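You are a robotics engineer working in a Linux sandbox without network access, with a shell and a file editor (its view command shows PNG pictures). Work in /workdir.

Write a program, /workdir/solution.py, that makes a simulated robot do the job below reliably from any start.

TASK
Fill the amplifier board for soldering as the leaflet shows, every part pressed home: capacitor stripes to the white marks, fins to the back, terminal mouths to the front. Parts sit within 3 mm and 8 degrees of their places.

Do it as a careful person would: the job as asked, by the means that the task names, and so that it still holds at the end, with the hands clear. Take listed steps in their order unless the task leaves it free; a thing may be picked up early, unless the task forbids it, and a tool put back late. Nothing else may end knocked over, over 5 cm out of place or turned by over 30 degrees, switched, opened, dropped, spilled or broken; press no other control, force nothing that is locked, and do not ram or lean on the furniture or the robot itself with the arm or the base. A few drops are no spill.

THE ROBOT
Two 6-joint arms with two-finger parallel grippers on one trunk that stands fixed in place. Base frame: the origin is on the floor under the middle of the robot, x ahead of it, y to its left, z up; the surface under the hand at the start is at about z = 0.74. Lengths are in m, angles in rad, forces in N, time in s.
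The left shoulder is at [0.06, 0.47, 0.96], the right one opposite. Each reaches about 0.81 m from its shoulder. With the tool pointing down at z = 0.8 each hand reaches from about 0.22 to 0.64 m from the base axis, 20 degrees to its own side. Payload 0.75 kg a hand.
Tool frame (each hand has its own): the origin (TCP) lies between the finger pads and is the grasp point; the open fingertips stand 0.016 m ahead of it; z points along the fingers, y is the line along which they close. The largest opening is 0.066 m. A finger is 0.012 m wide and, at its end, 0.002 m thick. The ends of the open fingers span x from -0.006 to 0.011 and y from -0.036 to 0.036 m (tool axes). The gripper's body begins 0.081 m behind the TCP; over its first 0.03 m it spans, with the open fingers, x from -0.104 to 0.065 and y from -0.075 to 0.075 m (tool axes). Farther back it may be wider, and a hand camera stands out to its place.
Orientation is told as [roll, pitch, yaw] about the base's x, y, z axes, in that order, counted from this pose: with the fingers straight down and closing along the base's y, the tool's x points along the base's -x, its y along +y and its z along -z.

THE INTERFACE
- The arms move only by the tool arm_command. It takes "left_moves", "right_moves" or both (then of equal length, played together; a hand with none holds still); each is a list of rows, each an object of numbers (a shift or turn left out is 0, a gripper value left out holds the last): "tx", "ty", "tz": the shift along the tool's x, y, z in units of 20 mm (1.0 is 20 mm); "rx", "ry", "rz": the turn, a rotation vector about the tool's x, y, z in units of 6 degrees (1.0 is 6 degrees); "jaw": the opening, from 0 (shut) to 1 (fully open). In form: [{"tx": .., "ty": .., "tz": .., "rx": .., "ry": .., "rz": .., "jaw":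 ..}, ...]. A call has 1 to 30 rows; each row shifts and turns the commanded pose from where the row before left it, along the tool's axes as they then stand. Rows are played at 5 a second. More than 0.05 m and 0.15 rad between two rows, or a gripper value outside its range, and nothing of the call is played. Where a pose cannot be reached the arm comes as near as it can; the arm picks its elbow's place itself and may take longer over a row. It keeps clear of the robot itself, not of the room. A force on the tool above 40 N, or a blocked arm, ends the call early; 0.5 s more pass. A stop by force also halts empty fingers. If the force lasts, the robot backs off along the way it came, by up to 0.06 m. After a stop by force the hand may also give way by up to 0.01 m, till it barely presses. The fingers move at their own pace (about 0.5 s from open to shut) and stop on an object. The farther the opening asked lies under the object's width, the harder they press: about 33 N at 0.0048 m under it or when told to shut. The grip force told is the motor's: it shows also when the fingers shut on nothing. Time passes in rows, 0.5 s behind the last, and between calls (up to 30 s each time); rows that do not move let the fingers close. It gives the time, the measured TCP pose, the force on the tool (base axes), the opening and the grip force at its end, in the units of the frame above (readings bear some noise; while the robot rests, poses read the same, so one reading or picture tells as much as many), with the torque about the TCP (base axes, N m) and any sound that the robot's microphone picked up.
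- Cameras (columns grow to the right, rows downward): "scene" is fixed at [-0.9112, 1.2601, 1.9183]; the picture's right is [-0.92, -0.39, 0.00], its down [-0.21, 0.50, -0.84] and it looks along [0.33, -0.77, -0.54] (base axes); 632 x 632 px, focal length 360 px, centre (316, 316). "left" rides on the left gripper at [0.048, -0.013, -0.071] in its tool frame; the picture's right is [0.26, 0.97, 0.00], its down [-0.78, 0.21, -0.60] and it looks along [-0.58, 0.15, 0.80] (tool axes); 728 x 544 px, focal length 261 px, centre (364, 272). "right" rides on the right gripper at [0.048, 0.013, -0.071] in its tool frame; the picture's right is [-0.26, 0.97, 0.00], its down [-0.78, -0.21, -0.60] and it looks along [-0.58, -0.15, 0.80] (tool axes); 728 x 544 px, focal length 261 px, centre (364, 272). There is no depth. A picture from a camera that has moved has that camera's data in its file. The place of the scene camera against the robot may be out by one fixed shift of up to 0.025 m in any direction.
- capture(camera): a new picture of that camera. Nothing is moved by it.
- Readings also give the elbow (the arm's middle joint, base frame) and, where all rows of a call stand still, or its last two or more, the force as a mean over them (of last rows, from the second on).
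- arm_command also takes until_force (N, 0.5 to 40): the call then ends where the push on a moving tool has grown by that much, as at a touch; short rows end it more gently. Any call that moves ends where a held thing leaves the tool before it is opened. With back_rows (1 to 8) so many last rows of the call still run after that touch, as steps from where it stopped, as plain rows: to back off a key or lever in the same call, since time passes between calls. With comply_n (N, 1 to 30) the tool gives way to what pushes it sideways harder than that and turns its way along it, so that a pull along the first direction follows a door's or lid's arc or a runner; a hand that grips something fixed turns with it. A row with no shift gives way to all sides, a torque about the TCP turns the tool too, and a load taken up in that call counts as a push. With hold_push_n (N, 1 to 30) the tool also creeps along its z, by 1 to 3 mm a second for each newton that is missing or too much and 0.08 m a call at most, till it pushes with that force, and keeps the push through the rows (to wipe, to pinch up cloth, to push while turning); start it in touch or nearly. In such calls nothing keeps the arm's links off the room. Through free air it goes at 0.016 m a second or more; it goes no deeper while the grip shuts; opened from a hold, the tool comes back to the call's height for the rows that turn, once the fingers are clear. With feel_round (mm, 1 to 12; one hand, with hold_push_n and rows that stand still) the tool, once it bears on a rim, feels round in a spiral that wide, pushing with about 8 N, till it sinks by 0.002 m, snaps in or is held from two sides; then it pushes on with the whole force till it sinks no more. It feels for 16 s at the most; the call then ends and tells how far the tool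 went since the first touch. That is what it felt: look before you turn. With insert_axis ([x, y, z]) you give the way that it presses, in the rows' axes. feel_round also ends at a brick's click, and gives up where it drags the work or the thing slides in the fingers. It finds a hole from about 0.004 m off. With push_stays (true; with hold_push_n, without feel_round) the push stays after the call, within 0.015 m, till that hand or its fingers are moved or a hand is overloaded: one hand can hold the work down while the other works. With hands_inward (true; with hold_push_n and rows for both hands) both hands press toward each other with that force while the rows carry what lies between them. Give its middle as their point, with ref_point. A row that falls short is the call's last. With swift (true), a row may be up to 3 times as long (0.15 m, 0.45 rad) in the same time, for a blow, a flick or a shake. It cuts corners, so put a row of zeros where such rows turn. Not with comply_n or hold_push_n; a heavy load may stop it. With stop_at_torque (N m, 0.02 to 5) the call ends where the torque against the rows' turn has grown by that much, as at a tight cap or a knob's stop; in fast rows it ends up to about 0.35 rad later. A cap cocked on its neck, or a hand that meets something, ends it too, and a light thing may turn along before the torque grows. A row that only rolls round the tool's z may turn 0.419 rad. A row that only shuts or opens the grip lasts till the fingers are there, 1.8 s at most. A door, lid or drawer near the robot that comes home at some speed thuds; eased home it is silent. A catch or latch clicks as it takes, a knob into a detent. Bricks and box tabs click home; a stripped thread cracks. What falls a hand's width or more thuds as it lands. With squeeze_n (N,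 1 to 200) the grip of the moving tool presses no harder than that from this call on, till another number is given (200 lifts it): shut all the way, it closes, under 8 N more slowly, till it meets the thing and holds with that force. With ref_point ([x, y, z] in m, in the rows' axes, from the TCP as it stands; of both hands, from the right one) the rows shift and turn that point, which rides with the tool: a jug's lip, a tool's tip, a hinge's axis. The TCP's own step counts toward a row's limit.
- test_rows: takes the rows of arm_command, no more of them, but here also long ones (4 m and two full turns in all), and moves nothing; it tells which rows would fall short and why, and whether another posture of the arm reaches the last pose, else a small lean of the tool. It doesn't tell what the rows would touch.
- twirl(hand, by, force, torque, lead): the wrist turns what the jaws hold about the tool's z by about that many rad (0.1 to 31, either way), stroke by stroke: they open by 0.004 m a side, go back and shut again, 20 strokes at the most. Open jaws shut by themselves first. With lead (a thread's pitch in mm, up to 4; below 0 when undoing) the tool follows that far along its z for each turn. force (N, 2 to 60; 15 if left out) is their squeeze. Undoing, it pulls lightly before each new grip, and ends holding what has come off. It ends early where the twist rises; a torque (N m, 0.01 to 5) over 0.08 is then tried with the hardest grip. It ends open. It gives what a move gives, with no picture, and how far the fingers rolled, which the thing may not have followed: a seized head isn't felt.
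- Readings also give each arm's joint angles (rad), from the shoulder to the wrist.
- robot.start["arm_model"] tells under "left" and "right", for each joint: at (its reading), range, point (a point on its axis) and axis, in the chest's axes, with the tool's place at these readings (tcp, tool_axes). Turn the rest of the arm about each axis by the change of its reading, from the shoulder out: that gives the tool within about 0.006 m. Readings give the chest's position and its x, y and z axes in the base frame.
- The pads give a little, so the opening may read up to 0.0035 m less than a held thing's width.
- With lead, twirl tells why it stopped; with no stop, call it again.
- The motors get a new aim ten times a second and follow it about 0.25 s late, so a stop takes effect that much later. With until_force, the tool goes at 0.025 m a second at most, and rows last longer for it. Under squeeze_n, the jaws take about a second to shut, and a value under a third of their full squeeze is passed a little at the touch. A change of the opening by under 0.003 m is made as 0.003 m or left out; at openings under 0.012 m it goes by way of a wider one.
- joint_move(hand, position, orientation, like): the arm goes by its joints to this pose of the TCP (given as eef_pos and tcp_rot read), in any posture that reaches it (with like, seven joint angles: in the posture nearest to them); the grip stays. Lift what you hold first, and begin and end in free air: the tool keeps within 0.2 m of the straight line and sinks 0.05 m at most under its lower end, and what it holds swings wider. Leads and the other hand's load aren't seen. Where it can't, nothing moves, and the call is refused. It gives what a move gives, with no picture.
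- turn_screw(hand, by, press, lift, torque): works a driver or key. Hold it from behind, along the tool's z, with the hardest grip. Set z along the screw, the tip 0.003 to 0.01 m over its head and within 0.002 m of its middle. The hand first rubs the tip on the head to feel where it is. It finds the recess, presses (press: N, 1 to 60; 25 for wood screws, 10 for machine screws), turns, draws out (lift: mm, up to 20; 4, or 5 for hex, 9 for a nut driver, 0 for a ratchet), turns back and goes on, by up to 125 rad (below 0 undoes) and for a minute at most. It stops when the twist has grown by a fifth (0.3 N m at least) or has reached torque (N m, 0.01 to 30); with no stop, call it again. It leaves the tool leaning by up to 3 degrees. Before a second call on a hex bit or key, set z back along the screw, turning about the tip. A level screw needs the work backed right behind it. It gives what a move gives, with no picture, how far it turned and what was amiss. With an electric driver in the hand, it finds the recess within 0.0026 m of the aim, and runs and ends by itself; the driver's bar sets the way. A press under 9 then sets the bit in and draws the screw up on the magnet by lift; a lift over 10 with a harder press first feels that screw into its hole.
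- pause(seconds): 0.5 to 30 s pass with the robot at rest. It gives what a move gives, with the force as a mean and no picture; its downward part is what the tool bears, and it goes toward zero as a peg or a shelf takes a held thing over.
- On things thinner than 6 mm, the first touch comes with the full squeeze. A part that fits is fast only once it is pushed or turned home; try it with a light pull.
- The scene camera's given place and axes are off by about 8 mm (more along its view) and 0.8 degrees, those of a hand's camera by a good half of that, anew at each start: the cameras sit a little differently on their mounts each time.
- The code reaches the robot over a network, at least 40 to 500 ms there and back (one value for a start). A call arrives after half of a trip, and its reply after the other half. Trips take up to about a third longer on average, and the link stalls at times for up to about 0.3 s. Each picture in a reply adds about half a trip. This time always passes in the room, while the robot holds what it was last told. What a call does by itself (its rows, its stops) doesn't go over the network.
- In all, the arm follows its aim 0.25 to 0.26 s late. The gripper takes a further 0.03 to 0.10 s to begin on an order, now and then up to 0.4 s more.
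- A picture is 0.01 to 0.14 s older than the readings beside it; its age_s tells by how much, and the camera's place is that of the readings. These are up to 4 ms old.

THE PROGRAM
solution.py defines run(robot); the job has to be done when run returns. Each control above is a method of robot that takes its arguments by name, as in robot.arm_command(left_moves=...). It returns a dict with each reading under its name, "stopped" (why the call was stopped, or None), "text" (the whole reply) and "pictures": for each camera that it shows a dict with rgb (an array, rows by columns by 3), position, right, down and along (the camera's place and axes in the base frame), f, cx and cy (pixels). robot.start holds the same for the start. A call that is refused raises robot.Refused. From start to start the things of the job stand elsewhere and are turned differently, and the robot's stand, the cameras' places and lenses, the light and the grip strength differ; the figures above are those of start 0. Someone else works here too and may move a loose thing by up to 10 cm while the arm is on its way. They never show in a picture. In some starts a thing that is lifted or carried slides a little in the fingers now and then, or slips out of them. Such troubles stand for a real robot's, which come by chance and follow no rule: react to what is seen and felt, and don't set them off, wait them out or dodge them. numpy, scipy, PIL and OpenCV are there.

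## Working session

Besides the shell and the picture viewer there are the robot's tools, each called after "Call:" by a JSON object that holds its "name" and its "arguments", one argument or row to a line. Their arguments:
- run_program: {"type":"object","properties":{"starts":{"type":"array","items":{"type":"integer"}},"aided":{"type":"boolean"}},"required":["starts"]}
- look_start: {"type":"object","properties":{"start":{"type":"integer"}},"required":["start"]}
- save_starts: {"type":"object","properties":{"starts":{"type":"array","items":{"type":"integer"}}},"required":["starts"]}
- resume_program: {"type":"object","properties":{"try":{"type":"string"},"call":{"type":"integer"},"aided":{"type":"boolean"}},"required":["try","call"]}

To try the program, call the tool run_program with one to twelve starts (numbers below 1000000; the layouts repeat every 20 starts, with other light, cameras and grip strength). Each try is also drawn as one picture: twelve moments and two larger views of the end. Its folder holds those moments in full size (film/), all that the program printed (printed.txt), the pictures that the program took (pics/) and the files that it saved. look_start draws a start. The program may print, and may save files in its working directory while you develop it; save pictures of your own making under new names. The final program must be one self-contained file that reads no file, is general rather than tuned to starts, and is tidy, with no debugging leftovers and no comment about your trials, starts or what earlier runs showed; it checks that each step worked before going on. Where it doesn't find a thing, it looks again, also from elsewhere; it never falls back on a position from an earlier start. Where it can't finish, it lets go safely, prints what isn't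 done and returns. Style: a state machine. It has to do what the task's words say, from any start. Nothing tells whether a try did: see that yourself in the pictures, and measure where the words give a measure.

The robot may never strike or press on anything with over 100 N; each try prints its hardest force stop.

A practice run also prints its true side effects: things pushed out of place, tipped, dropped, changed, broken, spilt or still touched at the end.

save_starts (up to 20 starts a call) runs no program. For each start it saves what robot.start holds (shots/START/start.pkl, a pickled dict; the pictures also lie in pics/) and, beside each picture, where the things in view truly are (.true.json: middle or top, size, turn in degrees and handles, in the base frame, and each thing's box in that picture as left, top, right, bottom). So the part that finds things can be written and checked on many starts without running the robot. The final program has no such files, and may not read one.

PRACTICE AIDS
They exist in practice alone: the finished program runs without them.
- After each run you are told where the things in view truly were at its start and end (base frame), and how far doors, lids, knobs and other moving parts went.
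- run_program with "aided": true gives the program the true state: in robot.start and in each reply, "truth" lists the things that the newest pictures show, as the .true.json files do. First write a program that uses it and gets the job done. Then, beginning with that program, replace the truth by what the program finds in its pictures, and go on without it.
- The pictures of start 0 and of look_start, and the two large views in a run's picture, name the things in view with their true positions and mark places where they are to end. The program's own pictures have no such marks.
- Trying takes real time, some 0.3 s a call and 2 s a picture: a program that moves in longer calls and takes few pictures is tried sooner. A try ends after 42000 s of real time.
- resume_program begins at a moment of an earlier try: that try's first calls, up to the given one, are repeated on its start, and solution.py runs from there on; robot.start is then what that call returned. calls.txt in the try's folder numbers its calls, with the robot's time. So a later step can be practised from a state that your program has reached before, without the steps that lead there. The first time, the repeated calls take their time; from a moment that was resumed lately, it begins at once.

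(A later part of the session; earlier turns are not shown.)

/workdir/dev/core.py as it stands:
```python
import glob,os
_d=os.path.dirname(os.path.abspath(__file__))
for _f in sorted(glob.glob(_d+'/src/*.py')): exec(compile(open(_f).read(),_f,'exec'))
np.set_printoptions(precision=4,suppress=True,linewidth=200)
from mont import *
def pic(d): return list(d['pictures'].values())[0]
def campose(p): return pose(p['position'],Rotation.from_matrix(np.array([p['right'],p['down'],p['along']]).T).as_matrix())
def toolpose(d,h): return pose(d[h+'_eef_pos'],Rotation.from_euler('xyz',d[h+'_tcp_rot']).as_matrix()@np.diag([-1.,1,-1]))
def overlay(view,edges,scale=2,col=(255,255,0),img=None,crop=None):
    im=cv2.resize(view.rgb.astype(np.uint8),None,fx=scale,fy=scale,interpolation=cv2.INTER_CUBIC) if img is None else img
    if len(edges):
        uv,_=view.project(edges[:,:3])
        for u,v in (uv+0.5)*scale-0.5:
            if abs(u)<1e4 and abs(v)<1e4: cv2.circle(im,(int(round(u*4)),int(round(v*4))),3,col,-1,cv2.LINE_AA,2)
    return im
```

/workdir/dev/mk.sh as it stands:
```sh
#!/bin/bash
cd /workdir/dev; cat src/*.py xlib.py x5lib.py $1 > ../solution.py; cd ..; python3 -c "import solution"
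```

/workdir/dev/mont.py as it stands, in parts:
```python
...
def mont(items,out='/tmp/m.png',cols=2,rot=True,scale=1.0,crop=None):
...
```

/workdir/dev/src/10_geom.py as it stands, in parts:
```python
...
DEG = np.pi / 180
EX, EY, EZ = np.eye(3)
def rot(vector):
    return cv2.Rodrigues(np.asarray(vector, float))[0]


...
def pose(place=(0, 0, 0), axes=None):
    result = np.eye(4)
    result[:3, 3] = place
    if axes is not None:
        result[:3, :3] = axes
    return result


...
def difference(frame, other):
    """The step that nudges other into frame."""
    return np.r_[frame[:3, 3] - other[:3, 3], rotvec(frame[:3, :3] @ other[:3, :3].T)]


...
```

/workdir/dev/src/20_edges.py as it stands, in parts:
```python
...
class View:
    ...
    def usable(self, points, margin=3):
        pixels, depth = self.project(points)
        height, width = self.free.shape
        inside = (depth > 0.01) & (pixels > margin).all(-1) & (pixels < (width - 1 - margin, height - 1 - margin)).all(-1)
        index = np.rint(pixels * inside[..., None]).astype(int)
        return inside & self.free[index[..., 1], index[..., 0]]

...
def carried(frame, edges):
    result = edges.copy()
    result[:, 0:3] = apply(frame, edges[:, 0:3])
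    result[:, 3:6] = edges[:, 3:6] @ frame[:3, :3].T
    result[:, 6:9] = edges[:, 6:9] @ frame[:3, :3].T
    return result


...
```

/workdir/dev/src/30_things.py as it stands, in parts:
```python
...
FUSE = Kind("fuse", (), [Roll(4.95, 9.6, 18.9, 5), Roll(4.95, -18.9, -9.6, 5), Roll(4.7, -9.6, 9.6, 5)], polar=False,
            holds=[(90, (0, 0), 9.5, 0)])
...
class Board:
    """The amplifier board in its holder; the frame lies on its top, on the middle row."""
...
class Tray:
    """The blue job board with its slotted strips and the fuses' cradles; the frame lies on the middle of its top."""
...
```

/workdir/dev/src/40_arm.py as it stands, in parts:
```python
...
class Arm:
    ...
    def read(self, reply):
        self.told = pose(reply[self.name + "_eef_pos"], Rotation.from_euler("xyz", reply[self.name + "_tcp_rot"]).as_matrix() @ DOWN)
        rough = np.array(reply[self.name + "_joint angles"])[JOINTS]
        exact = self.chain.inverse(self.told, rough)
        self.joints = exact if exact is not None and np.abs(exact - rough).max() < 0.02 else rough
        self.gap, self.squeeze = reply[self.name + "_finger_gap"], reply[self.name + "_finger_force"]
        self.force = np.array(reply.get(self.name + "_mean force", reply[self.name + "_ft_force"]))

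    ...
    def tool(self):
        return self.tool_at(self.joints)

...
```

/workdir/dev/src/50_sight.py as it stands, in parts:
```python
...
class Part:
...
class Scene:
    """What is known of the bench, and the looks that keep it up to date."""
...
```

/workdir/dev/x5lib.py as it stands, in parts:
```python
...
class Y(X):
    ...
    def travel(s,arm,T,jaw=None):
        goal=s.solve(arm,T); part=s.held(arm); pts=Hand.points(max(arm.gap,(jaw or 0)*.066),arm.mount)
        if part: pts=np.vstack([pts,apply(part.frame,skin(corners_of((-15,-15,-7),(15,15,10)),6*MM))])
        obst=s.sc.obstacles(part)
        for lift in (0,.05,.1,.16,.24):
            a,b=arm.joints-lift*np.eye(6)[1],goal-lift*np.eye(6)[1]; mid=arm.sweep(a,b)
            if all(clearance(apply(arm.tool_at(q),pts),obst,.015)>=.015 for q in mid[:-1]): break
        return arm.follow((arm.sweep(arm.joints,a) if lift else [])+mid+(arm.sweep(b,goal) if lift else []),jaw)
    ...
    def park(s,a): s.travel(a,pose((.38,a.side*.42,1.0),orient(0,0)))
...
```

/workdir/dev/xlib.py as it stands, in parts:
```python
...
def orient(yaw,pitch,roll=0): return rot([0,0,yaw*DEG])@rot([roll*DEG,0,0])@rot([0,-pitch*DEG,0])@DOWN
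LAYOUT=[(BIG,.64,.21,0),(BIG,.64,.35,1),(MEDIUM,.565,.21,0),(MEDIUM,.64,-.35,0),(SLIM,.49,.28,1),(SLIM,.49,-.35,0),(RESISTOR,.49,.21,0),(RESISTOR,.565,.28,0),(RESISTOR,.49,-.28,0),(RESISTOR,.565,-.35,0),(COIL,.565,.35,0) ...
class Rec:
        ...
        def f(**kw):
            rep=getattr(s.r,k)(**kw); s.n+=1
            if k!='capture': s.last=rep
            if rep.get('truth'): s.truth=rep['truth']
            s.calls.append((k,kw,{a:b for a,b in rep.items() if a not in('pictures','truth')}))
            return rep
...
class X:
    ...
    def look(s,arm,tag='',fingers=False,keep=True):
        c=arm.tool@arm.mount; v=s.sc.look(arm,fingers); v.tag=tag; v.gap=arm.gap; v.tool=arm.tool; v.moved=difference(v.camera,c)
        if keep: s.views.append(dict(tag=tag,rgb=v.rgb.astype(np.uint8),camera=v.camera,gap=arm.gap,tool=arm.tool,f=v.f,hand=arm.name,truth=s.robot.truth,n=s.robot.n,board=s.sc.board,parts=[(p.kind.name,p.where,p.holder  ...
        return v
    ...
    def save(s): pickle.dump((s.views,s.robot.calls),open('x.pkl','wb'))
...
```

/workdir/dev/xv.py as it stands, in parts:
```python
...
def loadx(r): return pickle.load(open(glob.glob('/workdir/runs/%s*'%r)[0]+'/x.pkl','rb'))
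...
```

View /tmp/m.png

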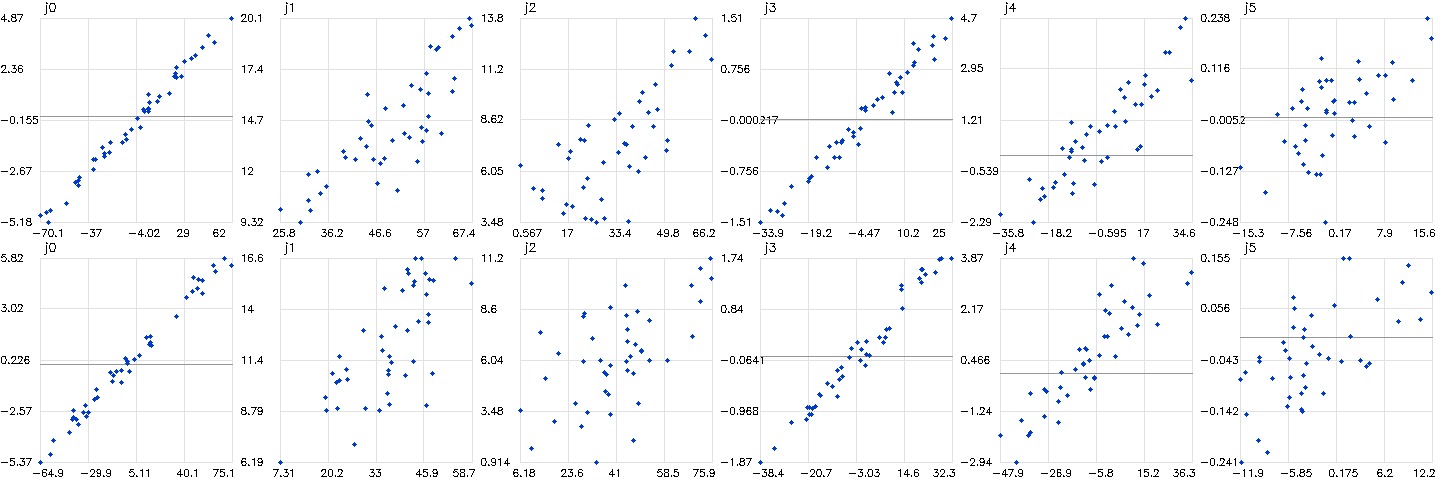

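View /workdir/runs/017_start2/film.png

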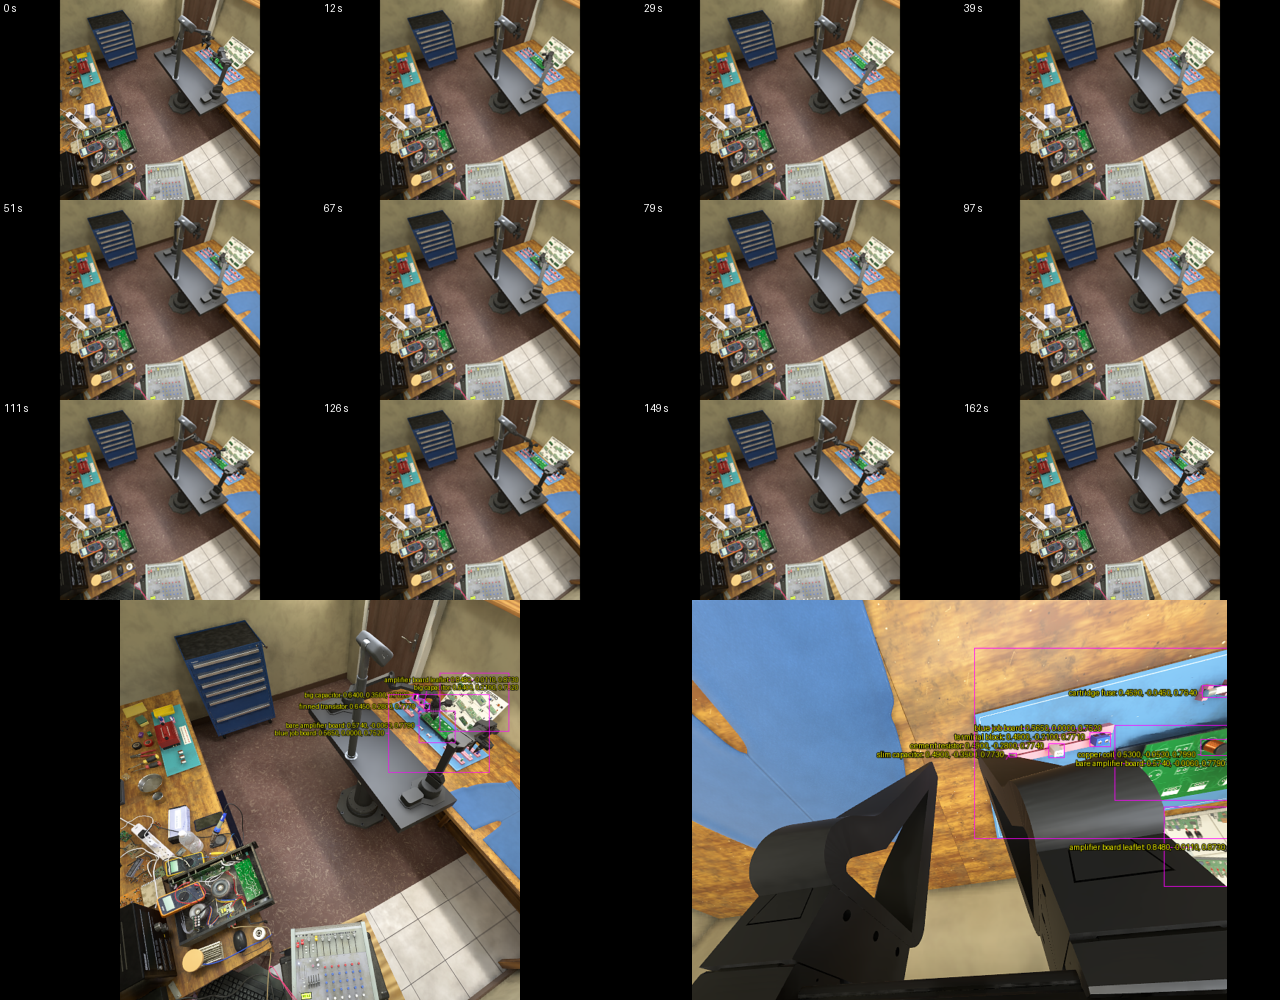

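```bash
cd /workdir/dev && ls ../runs/017_start2/pics | head -50 | tr '\n' ' '; cat ../runs/017_start2/pics/$(ls ../runs/017_start2/pics | grep json | sed -n 5p); echo; head -12 ../runs/017_start2/calls.txt | cut -c1-200; python3 - <<'E'
import pickle
s=pickle.load(open('/workdir/shots/2/start.pkl','rb')); print(s.keys()); print({k:v for k,v in s['pictures']['left'].items() if k!='rgb'})
E
```

```text
000_left.json 000_left.png 000_right.json 000_right.png 000_scene.json 000_scene.png 005_right.json 005_right.png 007_right.json 007_right.png 009_right.json 009_right.png 012_right.json 012_right.png 015_right.json 015_right.png 017_right.json 017_right.png 019_right.json 019_right.png 029_right.json 029_right.png 032_right.json 032_right.png 035_right.json 035_right.png 037_right.json 037_right.png 044_right.json 044_right.png 046_right.json 046_right.png 048_right.json 048_right.png 107_right.json 107_right.png 112_left.json 112_left.png 114_left.json 114_left.png 117_left.json 117_left.png 119_left.json 119_left.png 122_left.json 122_left.png 124_left.json 124_left.png 126_left.json 126_left.png {"position": [0.4519, -0.1164, 0.9212], "right": [-0.0971, 0.9805, 0.1712], "down": [0.5772, -0.0846, 0.8122], "along": [0.8108, 0.1776, -0.5577], "f": 260.8, "cx": 364.0, "cy": 272.0, "age_s": 0.029}
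1 2.2 s arm_command
2 4.2 s arm_command
3 6.0 s arm_command
4 6.0 s capture
5 7.7 s arm_command
6 7.8 s capture
7 9.3 s arm_command
8 9.4 s capture
9 12.2 s arm_command
10 12.3 s capture
11 17.5 s arm_command
12 17.6 s capture
dict_keys(['stopped', 'text', 't', 'left_eef_pos', 'left_tcp_rot', 'left_ft_force', 'left_moment', 'left_finger_gap', 'left_finger_force', 'left_joint angles', 'left_elbow', 'right_eef_pos', 'right_tcp_rot', 'right_ft_force', 'right_moment', 'right_finger_gap', 'right_finger_force', 'right_joint angles', 'right_elbow', 'chest position', 'chest axes', 'pictures', 'arm_model'])
{'position': array([0.2745, 0.1365, 1.1054]), 'right': array([-0.2528,  0.9673,  0.0191]), 'down': array([0.7842, 0.1934, 0.5896]), 'along': array([ 0.5667,  0.1641, -0.8074]), 'f': 260.8, 'cx': 364.0, 'cy': 272.0, 'age_s': 0.026}
```

```bash
cd /workdir/dev && cat > rp.py <<'E'
from xv import *
import json,time
from PIL import Image
np.set_printoptions(precision=2,suppress=True,linewidth=200)
def rundir(r): return glob.glob('/workdir/runs/%s*'%r)[0]
def loadpic(path):
    j=json.load(open(path+'.json')); j={k:np.array(v) if isinstance(v,list) else v for k,v in j.items()}; j['rgb']=np.array(Image.open(path+'.png').convert('RGB')); return j
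def shots(r):
    """(call number, hand, last reading, picture) of each capture"""
    _,C=loadx(r); out=[]; last=None
    for i,(k,kw,rep) in enumerate(C):
        if k!='capture': last=rep
        else: out.append((i+1,kw['camera'],last,rundir(r)+'/pics/%03d_%s'%(i+1,kw['camera'])))
    return out
class Fake:
    Refused=Exception
    def __init__(s,n): s.start=pickle.load(open('/workdir/shots/%d/start.pkl'%n,'rb'))
    def capture(s,camera): return {'pictures':{camera:s.pic}}
E
cat > rp1.py <<'E'
from rp import *
exec(open('xlib.py').read().split('class Rec')[0])
r=sys.argv[1]; rob=Fake(int(r.split('start')[1])); sc=Scene(rob); sc.tray=pose((.565,0,.752)); sc.rough_board=pose((.574,0,.7918))
sc.parts=[Part(k,pose((x,y,.7645 if k is not FUSE else .7584),rot(EZ*np.pi*f))) for k,x,y,f in LAYOUT]
ims=[]
for n,h,rep,p in shots(r):
    if (h=='right' and n>18) or n>127: continue
    a=sc.arms[h=='right']; a.read(rep); rob.pic=loadpic(p); c=a.tool@a.mount; v=sc.look(a,True); d=difference(v.camera,c)
    print(n,h,d[:3]*1e3,d[3:]/DEG,[(round(float(f.agreement),2),int(f.support)) for f in v.fits])
    if h=='left':
        e=np.vstack([carried(sc.board,Board.edges),carried(sc.tray,Tray.edges)]); ims.append((n,overlay(v,e[v.usable(e[:,:3])][::2],1)))
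mont(ims[:4],cols=2)
E
python3 rp1.py 017_start2
```

```text
Traceback (most recent call last):
  File "/workdir/dev/rp1.py", line 8, in <module>
    a=sc.arms[h=='right']; a.read(rep); rob.pic=loadpic(p); c=a.tool@a.mount; v=sc.look(a,True); d=difference(v.camera,c)
                                                ~~~~~~~^^^
  File "/workdir/dev/rp.py", line 7, in loadpic
    j=json.load(open(path+'.json')); j={k:np.array(v) if isinstance(v,list) else v for k,v in j.items()}; j['rgb']=np.array(Image.open(path+'.png').convert('RGB')); return j
                ~~~~^^^^^^^^^^^^^^
FileNotFoundError: [Errno 2] No such file or directory: '/workdir/runs/017_start2/pics/004_right.json'
```

```bash
cd /workdir/dev && python3 - <<'E'
s=open('rp.py').read()
s=s.replace("out=[]; last=None","out=[]; last=None; P=sorted((p[:-4] for p in glob.glob(rundir(r)+'/pics/*.png') if '/000_' not in p),key=lambda p:int(p.split('/')[-1].split('_')[0]))")
s=s.replace("rundir(r)+'/pics/%03d_%s'%(i+1,kw['camera'])","P[len(out)]")
open('rp.py','w').write(s)
E
sed -i "s/if (h=='right' and n>18) or n>127: continue/if (h=='right' and n>15) or n>122: continue/" rp1.py; python3 rp1.py 017_start2
```

```text
4 right [-1.13 -0.54  6.1 ] [-4.26  0.18  5.65] [(0.88, 374), (0.78, 687)]
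6 right [-0.75 -1.44 -0.44] [-0.25 -0.15 -0.11] [(0.77, 427), (0.81, 498)]
8 right [-0.06 -2.21 -0.94] [-0.06 -0.37 -0.2 ] [(0.76, 217), (0.83, 783)]
10 right [ 0.   -2.33  2.11] [ 0.3  -0.3   0.36] [(0.81, 293), (0.76, 631)]
12 right [ 0.59  1.15 -1.18] [0.   0.23 0.06] [(0.0, 0), (0.76, 646)]
14 right [-0.53  0.47 -0.29] [-0.06 -0.01  0.09] [(0.88, 115), (0.78, 696)]
94 left [ 1.46  4.88 -0.59] [ 1.77  0.6  -0.41] [(0.9, 401), (0.71, 608)]
96 left [-0.24 -0.46  0.  ] [-0.08  0.16 -0.1 ] [(0.69, 353), (0.84, 541)]
98 left [-0.04 -1.04  1.42] [-0.34  0.   -0.13] [(0.77, 259), (0.84, 863)]
100 left [-0.95  0.31 -0.14] [-0.15  0.04 -0.08] [(0.66, 229), (0.81, 657)]
102 left [-0.47  0.43  0.15] [ 0.06 -0.07  0.03] [(0.0, 0), (0.66, 542)]
104 left [0.08 0.04 0.12] [ 0.02 -0.03 -0.01] [(0.95, 134), (0.72, 613)]
106 left [ 0.29 -0.07 -0.1 ] [-0.08  0.07 -0.03] [(0.5, 130), (0.67, 338)]
118 left [0.24 0.16 0.3 ] [-0.02  0.01  0.05] [(0.58, 313), (0.59, 228)]
121 left [ 0.01  0.02 -0.17] [0.   0.04 0.01] [(0.65, 458), (0.68, 339)]
```

```bash
cd /workdir/dev && cat > x7.py <<'E'
def run(robot):
    x=Y(robot)
    try:
        x.park(x.L); x.park(x.R)
        for a in (x.L,x.R):
            k=a.side
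            def at(p,y,t,j):
                x.travel(a,pose((p[0],k*p[1],p[2]),orient(-k*y,t)),j); x.look(a,'s',True,False)
            at((.45,.17,1.02),25,0,1)
            for p,y,t,j in (((.55,.2,.9),0,10,1),((.52,.1,.87),25,20,.6),((.56,.0,.87),40,42,.3),((.48,.03,.87),50,20,1),((.52,.14,.87),90,0,1),((.55,.28,.87),-60,0,.6)): at(p,y,t,j)
            for p in ((.51,.245,.855),(.51,.315,.855),(.585,.315,.855),(.585,.245,.855)): at(p,0,0,1)
            x.park(a)
    finally:
        x.save(); pickle.dump(robot.start,open('start.pkl','wb'))
E
./mk.sh x7.py
```

```text
(no output)
```

Call:
{"name": "run_program", "arguments": {
  "starts": [100,101,102,103,104,105,106,107]
}}

```text
start 100: the program ran to its end; ended at 56 s after 48 calls; force stops 0; side effects: none; picture: runs/018_start100/film.png
truly, at the start (base frame, m): big capacitor middle [0.64, 0.21, 0.782], turned -90.0 degrees; big capacitor middle [0.64, 0.35, 0.782], turned 90.0 degrees; medium capacitor middle [0.565, 0.21, 0.777], turned -90.0 degrees; medium capacitor middle [0.64, -0.35, 0.777], turned -90.0 degrees; slim capacitor middle [0.49, 0.28, 0.773], turned 90.0 degrees; cement resistor middle [0.49, 0.21, 0.774], turned -90.0 degrees; cement resistor middle [0.565, 0.28, 0.774], turned -90.0 degrees; cement resistor middle [0.49, -0.28, 0.774], turned -90.0 degrees; cement resistor middle [0.565, -0.35, 0.774], turned -90.0 degrees; copper coil middle [0.565, 0.35, 0.772], turned -90.0 degrees; copper coil middle [0.565, -0.21, 0.772], turned -90.0 degrees; finned transistor middle [0.645, 0.28, 0.777], turned -90.0 degrees; finned transistor middle [0.645, -0.21, 0.777], turned -90.0 degrees; speaker relay middle [0.64, -0.28, 0.774], turned 90.0 degrees; bridge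 rectifier middle [0.49, 0.35, 0.772], turned -90.0 degrees; terminal block middle [0.49, -0.21, 0.771], turned -90.0 degrees
truly, at the end (base frame, m): big capacitor middle [0.64, 0.21, 0.782], turned -90.0 degrees; big capacitor middle [0.64, 0.35, 0.782], turned 90.0 degrees; medium capacitor middle [0.565, 0.21, 0.777], turned -90.0 degrees; medium capacitor middle [0.64, -0.35, 0.777], turned -90.0 degrees; slim capacitor middle [0.49, 0.28, 0.773], turned 90.0 degrees; slim capacitor middle [0.49, -0.35, 0.773], turned -90.0 degrees; cement resistor middle [0.565, 0.28, 0.774], turned -90.0 degrees; cement resistor middle [0.565, -0.35, 0.774], turned -90.0 degrees; copper coil middle [0.565, 0.35, 0.772], turned -90.0 degrees; finned transistor middle [0.645, 0.28, 0.777], turned -90.0 degrees; finned transistor middle [0.645, -0.21, 0.777], turned -90.0 degrees; speaker relay middle [0.64, -0.28, 0.774], turned 90.0 degrees; bridge rectifier middle [0.49, 0.35, 0.772], turned -90.0 degrees; terminal block middle [0.49, -0.21, 0.771], turned -90.0 degrees; cartridge fuse middle [0.459, -0.045, 0.764], turned -90.0 degrees

start 101: the program ran to its end; ended at 63 s after 48 calls; force stops 0; side effects: none; picture: runs/018_start101/film.png
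truly, at the start (base frame, m): big capacitor middle [0.64, 0.21, 0.782], turned -90.0 degrees; big capacitor middle [0.64, 0.35, 0.782], turned 90.0 degrees; medium capacitor middle [0.565, 0.21, 0.777], turned -90.0 degrees; medium capacitor middle [0.64, -0.35, 0.777], turned -90.0 degrees; slim capacitor middle [0.49, 0.28, 0.773], turned 90.0 degrees; cement resistor middle [0.49, 0.21, 0.774], turned -90.0 degrees; cement resistor middle [0.565, 0.28, 0.774], turned -90.0 degrees; cement resistor middle [0.49, -0.28, 0.774], turned -90.0 degrees; cement resistor middle [0.565, -0.35, 0.774], turned -90.0 degrees; copper coil middle [0.565, 0.35, 0.772], turned -90.0 degrees; copper coil middle [0.565, -0.21, 0.772], turned -90.0 degrees; finned transistor middle [0.645, 0.28, 0.777], turned -90.0 degrees; finned transistor middle [0.645, -0.21, 0.777], turned -90.0 degrees; speaker relay middle [0.64, -0.28, 0.774], turned 90.0 degrees; bridge rectifier middle [0.49, 0.35, 0.772], turned -90.0 degrees; terminal block middle [0.49, -0.21, 0.771], turned -90.0 degrees
truly, at the end (base frame, m): big capacitor middle [0.64, 0.21, 0.782], turned -90.0 degrees; big capacitor middle [0.64, 0.35, 0.782], turned 90.0 degrees; medium capacitor middle [0.565, 0.21, 0.777], turned -90.0 degrees; medium capacitor middle [0.64, -0.35, 0.777], turned -90.0 degrees; slim capacitor middle [0.49, -0.35, 0.773], turned -90.0 degrees; cement resistor middle [0.565, 0.28, 0.774], turned -90.0 degrees; cement resistor middle [0.49, -0.28, 0.774], turned -90.0 degrees; cement resistor middle [0.565, -0.35, 0.774], turned -90.0 degrees; copper coil middle [0.565, 0.35, 0.772], turned -90.0 degrees; finned transistor middle [0.645, 0.28, 0.777], turned -90.0 degrees; finned transistor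 middle [0.645, -0.21, 0.777], turned -90.0 degrees; speaker relay middle [0.64, -0.28, 0.774], turned 90.0 degrees; bridge rectifier middle [0.49, 0.35, 0.772], turned -90.0 degrees; terminal block middle [0.49, -0.21, 0.771], turned -90.0 degrees; cartridge fuse middle [0.459, -0.045, 0.764], turned -90.0 degrees

start 102: the program ran to its end; ended at 72 s after 48 calls; force stops 0; side effects: none; picture: runs/018_start102/film.png
truly, at the start (base frame, m): big capacitor middle [0.64, 0.21, 0.782], turned -90.0 degrees; big capacitor middle [0.64, 0.35, 0.782], turned 90.0 degrees; medium capacitor middle [0.565, 0.21, 0.777], turned -90.0 degrees; medium capacitor middle [0.64, -0.35, 0.777], turned -90.0 degrees; slim capacitor middle [0.49, 0.28, 0.773], turned 90.0 degrees; cement resistor middle [0.49, 0.21, 0.774], turned -90.0 degrees; cement resistor middle [0.565, 0.28, 0.774], turned -90.0 degrees; cement resistor middle [0.49, -0.28, 0.774], turned -90.0 degrees; cement resistor middle [0.565, -0.35, 0.774], turned -90.0 degrees; copper coil middle [0.565, 0.35, 0.772], turned -90.0 degrees; copper coil middle [0.565, -0.21, 0.772], turned -90.0 degrees; finned transistor middle [0.645, 0.28, 0.777], turned -90.0 degrees; finned transistor middle [0.645, -0.21, 0.777], turned -90.0 degrees; speaker relay middle [0.64, -0.28, 0.774], turned 90.0 degrees; terminal block middle [0.49, -0.21, 0.771], turned -90.0 degrees; terminal block middle [0.565, -0.28, 0.771], turned 90.0 degrees
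truly, at the end (base frame, m): big capacitor middle [0.64, 0.21, 0.782], turned -90.0 degrees; big capacitor middle [0.64, 0.35, 0.782], turned 90.0 degrees; medium capacitor middle [0.565, 0.21, 0.777], turned -90.0 degrees; medium capacitor middle [0.64, -0.35, 0.777], turned -90.0 degrees; slim capacitor middle [0.49, 0.28, 0.773], turned 90.0 degrees; slim capacitor middle [0.49, -0.35, 0.773], turned -90.0 degrees; cement resistor middle [0.565, 0.28, 0.774], turned -90.0 degrees; cement resistor middle [0.49, -0.28, 0.774], turned -90.0 degrees; cement resistor middle [0.565, -0.35, 0.774], turned -90.0 degrees; copper coil middle [0.565, 0.35, 0.772], turned -90.0 degrees; finned transistor middle [0.645, 0.28, 0.777], turned -90.0 degrees; finned transistor middle [0.645, -0.21, 0.777], turned -90.0 degrees; speaker relay middle [0.64, -0.28, 0.774], turned 90.0 degrees; bridge rectifier middle [0.49, 0.35, 0.772], turned -90.0 degrees; terminal block middle [0.49, -0.21, 0.771], turned -90.0 degrees; cartridge fuse middle [0.459, -0.045, 0.764], turned -90.0 degrees

start 103: the program ran to its end; ended at 56 s after 48 calls; force stops 0; side effects: none; picture: runs/018_start103/film.png
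truly, at the start (base frame, m): big capacitor middle [0.64, 0.21, 0.782], turned -90.0 degrees; big capacitor middle [0.64, 0.35, 0.782], turned 90.0 degrees; medium capacitor middle [0.565, 0.21, 0.777], turned -90.0 degrees; medium capacitor middle [0.64, -0.35, 0.777], turned -90.0 degrees; slim capacitor middle [0.49, 0.28, 0.773], turned 90.0 degrees; cement resistor middle [0.49, 0.21, 0.774], turned -90.0 degrees; cement resistor middle [0.565, 0.28, 0.774], turned -90.0 degrees; cement resistor middle [0.49, -0.28, 0.774], turned -90.0 degrees; copper coil middle [0.565, 0.35, 0.772], turned -90.0 degrees; copper coil middle [0.565, -0.21, 0.772], turned -90.0 degrees; finned transistor middle [0.645, 0.28, 0.777], turned -90.0 degrees; finned transistor middle [0.645, -0.21, 0.777], turned -90.0 degrees; speaker relay middle [0.64, -0.28, 0.774], turned 90.0 degrees; bridge rectifier middle [0.49, 0.35, 0.772], turned -90.0 degrees; terminal block middle [0.49, -0.21, 0.771], turned -90.0 degrees; terminal block middle [0.565, -0.28, 0.771], turned 90.0 degrees
truly, at the end (base frame, m): big capacitor middle [0.64, 0.21, 0.782], turned -90.0 degrees; big capacitor middle [0.64, 0.35, 0.782], turned 90.0 degrees; medium capacitor middle [0.565, 0.21, 0.777], turned -90.0 degrees; medium capacitor middle [0.64, -0.35, 0.777], turned -90.0 degrees; slim capacitor middle [0.49, 0.28, 0.773], turned 90.0 degrees; slim capacitor middle [0.49, -0.35, 0.773], turned -90.0 degrees; cement resistor middle [0.565, 0.28, 0.774], turned -90.0 degrees; cement resistor middle [0.565, -0.35, 0.774], turned -90.0 degrees; copper coil middle [0.565, 0.35, 0.772], turned -90.0 degrees; finned transistor middle [0.645, 0.28, 0.777], turned -90.0 degrees; finned transistor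 middle [0.645, -0.21, 0.777], turned -90.0 degrees; speaker relay middle [0.64, -0.28, 0.774], turned 90.0 degrees; bridge rectifier middle [0.49, 0.35, 0.772], turned -90.0 degrees; terminal block middle [0.49, -0.21, 0.771], turned -90.0 degrees; terminal block middle [0.565, -0.28, 0.771], turned 90.0 degrees

start 104: the program ran to its end; ended at 67 s after 48 calls; force stops 0; side effects: none; picture: runs/018_start104/film.png
truly, at the start (base frame, m): big capacitor middle [0.64, 0.21, 0.782], turned -90.0 degrees; big capacitor middle [0.64, 0.35, 0.782], turned 90.0 degrees; medium capacitor middle [0.565, 0.21, 0.777], turned -90.0 degrees; medium capacitor middle [0.64, -0.35, 0.777], turned -90.0 degrees; slim capacitor middle [0.49, 0.28, 0.773], turned 90.0 degrees; slim capacitor middle [0.49, -0.35, 0.773], turned -90.0 degrees; cement resistor middle [0.49, 0.21, 0.774], turned -90.0 degrees; cement resistor middle [0.565, 0.28, 0.774], turned -90.0 degrees; cement resistor middle [0.49, -0.28, 0.774], turned -90.0 degrees; copper coil middle [0.565, 0.35, 0.772], turned -90.0 degrees; copper coil middle [0.565, -0.21, 0.772], turned -90.0 degrees; finned transistor middle [0.645, 0.28, 0.777], turned -90.0 degrees; finned transistor middle [0.645, -0.21, 0.777], turned -90.0 degrees; speaker relay middle [0.64, -0.28, 0.774], turned 90.0 degrees; bridge rectifier middle [0.49, 0.35, 0.772], turned -90.0 degrees; terminal block middle [0.49, -0.21, 0.771], turned -90.0 degrees
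truly, at the end (base frame, m): big capacitor middle [0.64, 0.21, 0.782], turned -90.0 degrees; big capacitor middle [0.64, 0.35, 0.782], turned 90.0 degrees; medium capacitor middle [0.565, 0.21, 0.777], turned -90.0 degrees; medium capacitor middle [0.64, -0.35, 0.777], turned -90.0 degrees; slim capacitor middle [0.49, 0.28, 0.773], turned 90.0 degrees; slim capacitor middle [0.49, -0.35, 0.773], turned -90.0 degrees; cement resistor middle [0.565, 0.28, 0.774], turned -90.0 degrees; cement resistor middle [0.565, -0.35, 0.774], turned -90.0 degrees; copper coil middle [0.565, 0.35, 0.772], turned -90.0 degrees; finned transistor middle [0.645, 0.28, 0.777], turned -90.0 degrees; speaker relay middle [0.64, -0.28, 0.774], turned 90.0 degrees; bridge rectifier middle [0.49, 0.35, 0.772], turned -90.0 degrees; terminal block middle [0.49, -0.21, 0.771], turned -90.0 degrees; cartridge fuse middle [0.459, -0.045, 0.764], turned -90.0 degrees

start 105: the program ran to its end; ended at 56 s after 48 calls; force stops 0; side effects: none; picture: runs/018_start105/film.png
truly, at the start (base frame, m): big capacitor middle [0.64, 0.21, 0.782], turned -90.0 degrees; big capacitor middle [0.64, 0.35, 0.782], turned 90.0 degrees; medium capacitor middle [0.565, 0.21, 0.777], turned -90.0 degrees; medium capacitor middle [0.64, -0.35, 0.777], turned -90.0 degrees; slim capacitor middle [0.49, 0.28, 0.773], turned 90.0 degrees; cement resistor middle [0.49, 0.21, 0.774], turned -90.0 degrees; cement resistor middle [0.565, 0.28, 0.774], turned -90.0 degrees; cement resistor middle [0.49, -0.28, 0.774], turned -90.0 degrees; cement resistor middle [0.565, -0.35, 0.774], turned -90.0 degrees; copper coil middle [0.565, 0.35, 0.772], turned -90.0 degrees; copper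 coil middle [0.565, -0.21, 0.772], turned -90.0 degrees; finned transistor middle [0.645, 0.28, 0.777], turned -90.0 degrees; finned transistor middle [0.645, -0.21, 0.777], turned -90.0 degrees; speaker relay middle [0.64, -0.28, 0.774], turned 90.0 degrees; bridge rectifier middle [0.49, 0.35, 0.772], turned -90.0 degrees; terminal block middle [0.49, -0.21, 0.771], turned -90.0 degrees
truly, at the end (base frame, m): big capacitor middle [0.64, 0.21, 0.782], turned -90.0 degrees; big capacitor middle [0.64, 0.35, 0.782], turned 90.0 degrees; medium capacitor middle [0.565, 0.21, 0.777], turned -90.0 degrees; medium capacitor middle [0.64, -0.35, 0.777], turned -90.0 degrees; slim capacitor middle [0.49, -0.35, 0.773], turned -90.0 degrees; cement resistor middle [0.565, 0.28, 0.774], turned -90.0 degrees; cement resistor middle [0.49, -0.28, 0.774], turned -90.0 degrees; cement resistor middle [0.565, -0.35, 0.774], turned -90.0 degrees; copper coil middle [0.565, 0.35, 0.772], turned -90.0 degrees; finned transistor middle [0.645, 0.28, 0.777], turned -90.0 degrees; finned transistor middle [0.645, -0.21, 0.777], turned -90.0 degrees; speaker relay middle [0.64, -0.28, 0.774], turned 90.0 degrees; bridge rectifier middle [0.49, 0.35, 0.772], turned -90.0 degrees; terminal block middle [0.49, -0.21, 0.771], turned -90.0 degrees; cartridge fuse middle [0.459, -0.045, 0.764], turned -90.0 degrees

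start 106: the program ran to its end; ended at 74 s after 48 calls; force stops 0; side effects: none; picture: runs/018_start106/film.png
truly, at the start (base frame, m): big capacitor middle [0.64, 0.21, 0.782], turned -90.0 degrees; big capacitor middle [0.64, 0.35, 0.782], turned 90.0 degrees; medium capacitor middle [0.565, 0.21, 0.777], turned -90.0 degrees; medium capacitor middle [0.64, -0.35, 0.777], turned -90.0 degrees; slim capacitor middle [0.49, 0.28, 0.773], turned 90.0 degrees; slim capacitor middle [0.49, -0.35, 0.773], turned -90.0 degrees; cement resistor middle [0.49, 0.21, 0.774], turned -90.0 degrees; cement resistor middle [0.565, 0.28, 0.774], turned -90.0 degrees; cement resistor middle [0.49, -0.28, 0.774], turned -90.0 degrees; cement resistor middle [0.565, -0.35, 0.774], turned -90.0 degrees; copper coil middle [0.565, 0.35, 0.772], turned -90.0 degrees; copper coil middle [0.565, -0.21, 0.772], turned -90.0 degrees; finned transistor middle [0.645, 0.28, 0.777], turned -90.0 degrees; finned transistor middle [0.645, -0.21, 0.777], turned -90.0 degrees; speaker relay middle [0.64, -0.28, 0.774], turned 90.0 degrees; terminal block middle [0.49, -0.21, 0.771], turned -90.0 degrees
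truly, at the end (base frame, m): big capacitor middle [0.64, 0.21, 0.782], turned -90.0 degrees; big capacitor middle [0.64, 0.35, 0.782], turned 90.0 degrees; medium capacitor middle [0.565, 0.21, 0.777], turned -90.0 degrees; medium capacitor middle [0.64, -0.35, 0.777], turned -90.0 degrees; slim capacitor middle [0.49, 0.28, 0.773], turned 90.0 degrees; slim capacitor middle [0.49, -0.35, 0.773], turned -90.0 degrees; cement resistor middle [0.565, 0.28, 0.774], turned -90.0 degrees; cement resistor middle [0.565, -0.35, 0.774], turned -90.0 degrees; copper coil middle [0.565, 0.35, 0.772], turned -90.0 degrees; finned transistor middle [0.645, 0.28, 0.777], turned -90.0 degrees; finned transistor middle [0.645, -0.21, 0.777], turned -90.0 degrees; speaker relay middle [0.64, -0.28, 0.774], turned 90.0 degrees; bridge rectifier middle [0.49, 0.35, 0.772], turned -90.0 degrees; terminal block middle [0.49, -0.21, 0.771], turned -90.0 degrees; terminal block middle [0.565, -0.28, 0.771], turned 90.0 degrees; cartridge fuse middle [0.459, -0.045, 0.764], turned -90.0 degrees

start 107: the program ran to its end; ended at 67 s after 48 calls; force stops 0; side effects: none; picture: runs/018_start107/film.png
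truly, at the start (base frame, m): big capacitor middle [0.64, 0.21, 0.782], turned -90.0 degrees; big capacitor middle [0.64, 0.35, 0.782], turned 90.0 degrees; medium capacitor middle [0.565, 0.21, 0.777], turned -90.0 degrees; medium capacitor middle [0.64, -0.35, 0.777], turned -90.0 degrees; slim capacitor middle [0.49, 0.28, 0.773], turned 90.0 degrees; slim capacitor middle [0.49, -0.35, 0.773], turned -90.0 degrees; cement resistor middle [0.49, 0.21, 0.774], turned -90.0 degrees; cement resistor middle [0.565, 0.28, 0.774], turned -90.0 degrees; cement resistor middle [0.49, -0.28, 0.774], turned -90.0 degrees; copper coil middle [0.565, 0.35, 0.772], turned -90.0 degrees; finned transistor middle [0.645, 0.28, 0.777], turned -90.0 degrees; finned transistor middle [0.645, -0.21, 0.777], turned -90.0 degrees; speaker relay middle [0.64, -0.28, 0.774], turned 90.0 degrees; terminal block middle [0.49, -0.21, 0.771], turned -90.0 degrees; cartridge fuse middle [0.459, 0.045, 0.764], turned -90.0 degrees; work shorts middle [0.428, -0.82, 0.743], its own corners (two of the hem, then the upper outer ends) [[0.19, -0.503, 0.746], [0.191, -1.137, 0.746], [0.67, -1.018, 0.747], [0.669, -0.625, 0.751]], the middle of its top edge [0.67, -0.82, 0.742], 100% lying open
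truly, at the end (base frame, m): big capacitor middle [0.64, 0.21, 0.782], turned -90.0 degrees; big capacitor middle [0.64, 0.35, 0.782], turned 90.0 degrees; medium capacitor middle [0.565, 0.21, 0.777], turned -90.0 degrees; medium capacitor middle [0.64, -0.35, 0.777], turned -90.0 degrees; slim capacitor middle [0.49, 0.28, 0.773], turned 90.0 degrees; slim capacitor middle [0.49, -0.35, 0.773], turned -90.0 degrees; cement resistor middle [0.565, 0.28, 0.774], turned -90.0 degrees; cement resistor middle [0.49, -0.28, 0.774], turned -90.0 degrees; cement resistor middle [0.565, -0.35, 0.774], turned -90.0 degrees; copper coil middle [0.565, 0.35, 0.772], turned -90.0 degrees; finned transistor middle [0.645, 0.28, 0.777], turned -90.0 degrees; finned transistor middle [0.645, -0.21, 0.777], turned -90.0 degrees; speaker relay middle [0.64, -0.28, 0.774], turned 90.0 degrees; bridge rectifier middle [0.49, 0.35, 0.772], turned -90.0 degrees; terminal block middle [0.49, -0.21, 0.771], turned -90.0 degrees; cartridge fuse middle [0.459, -0.045, 0.764], turned -90.0 degrees
```

```bash
cd /workdir/dev && python3 - <<'E'
from rp import *
it=[]
for s in range(100,108):
    S=shots('018_start%d'%s); it.append((s,loadpic(S[0 if s%2 else 11][3])['rgb']))
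mont(it,cols=4,scale=0.5)
E
```

```text
(no output)
```

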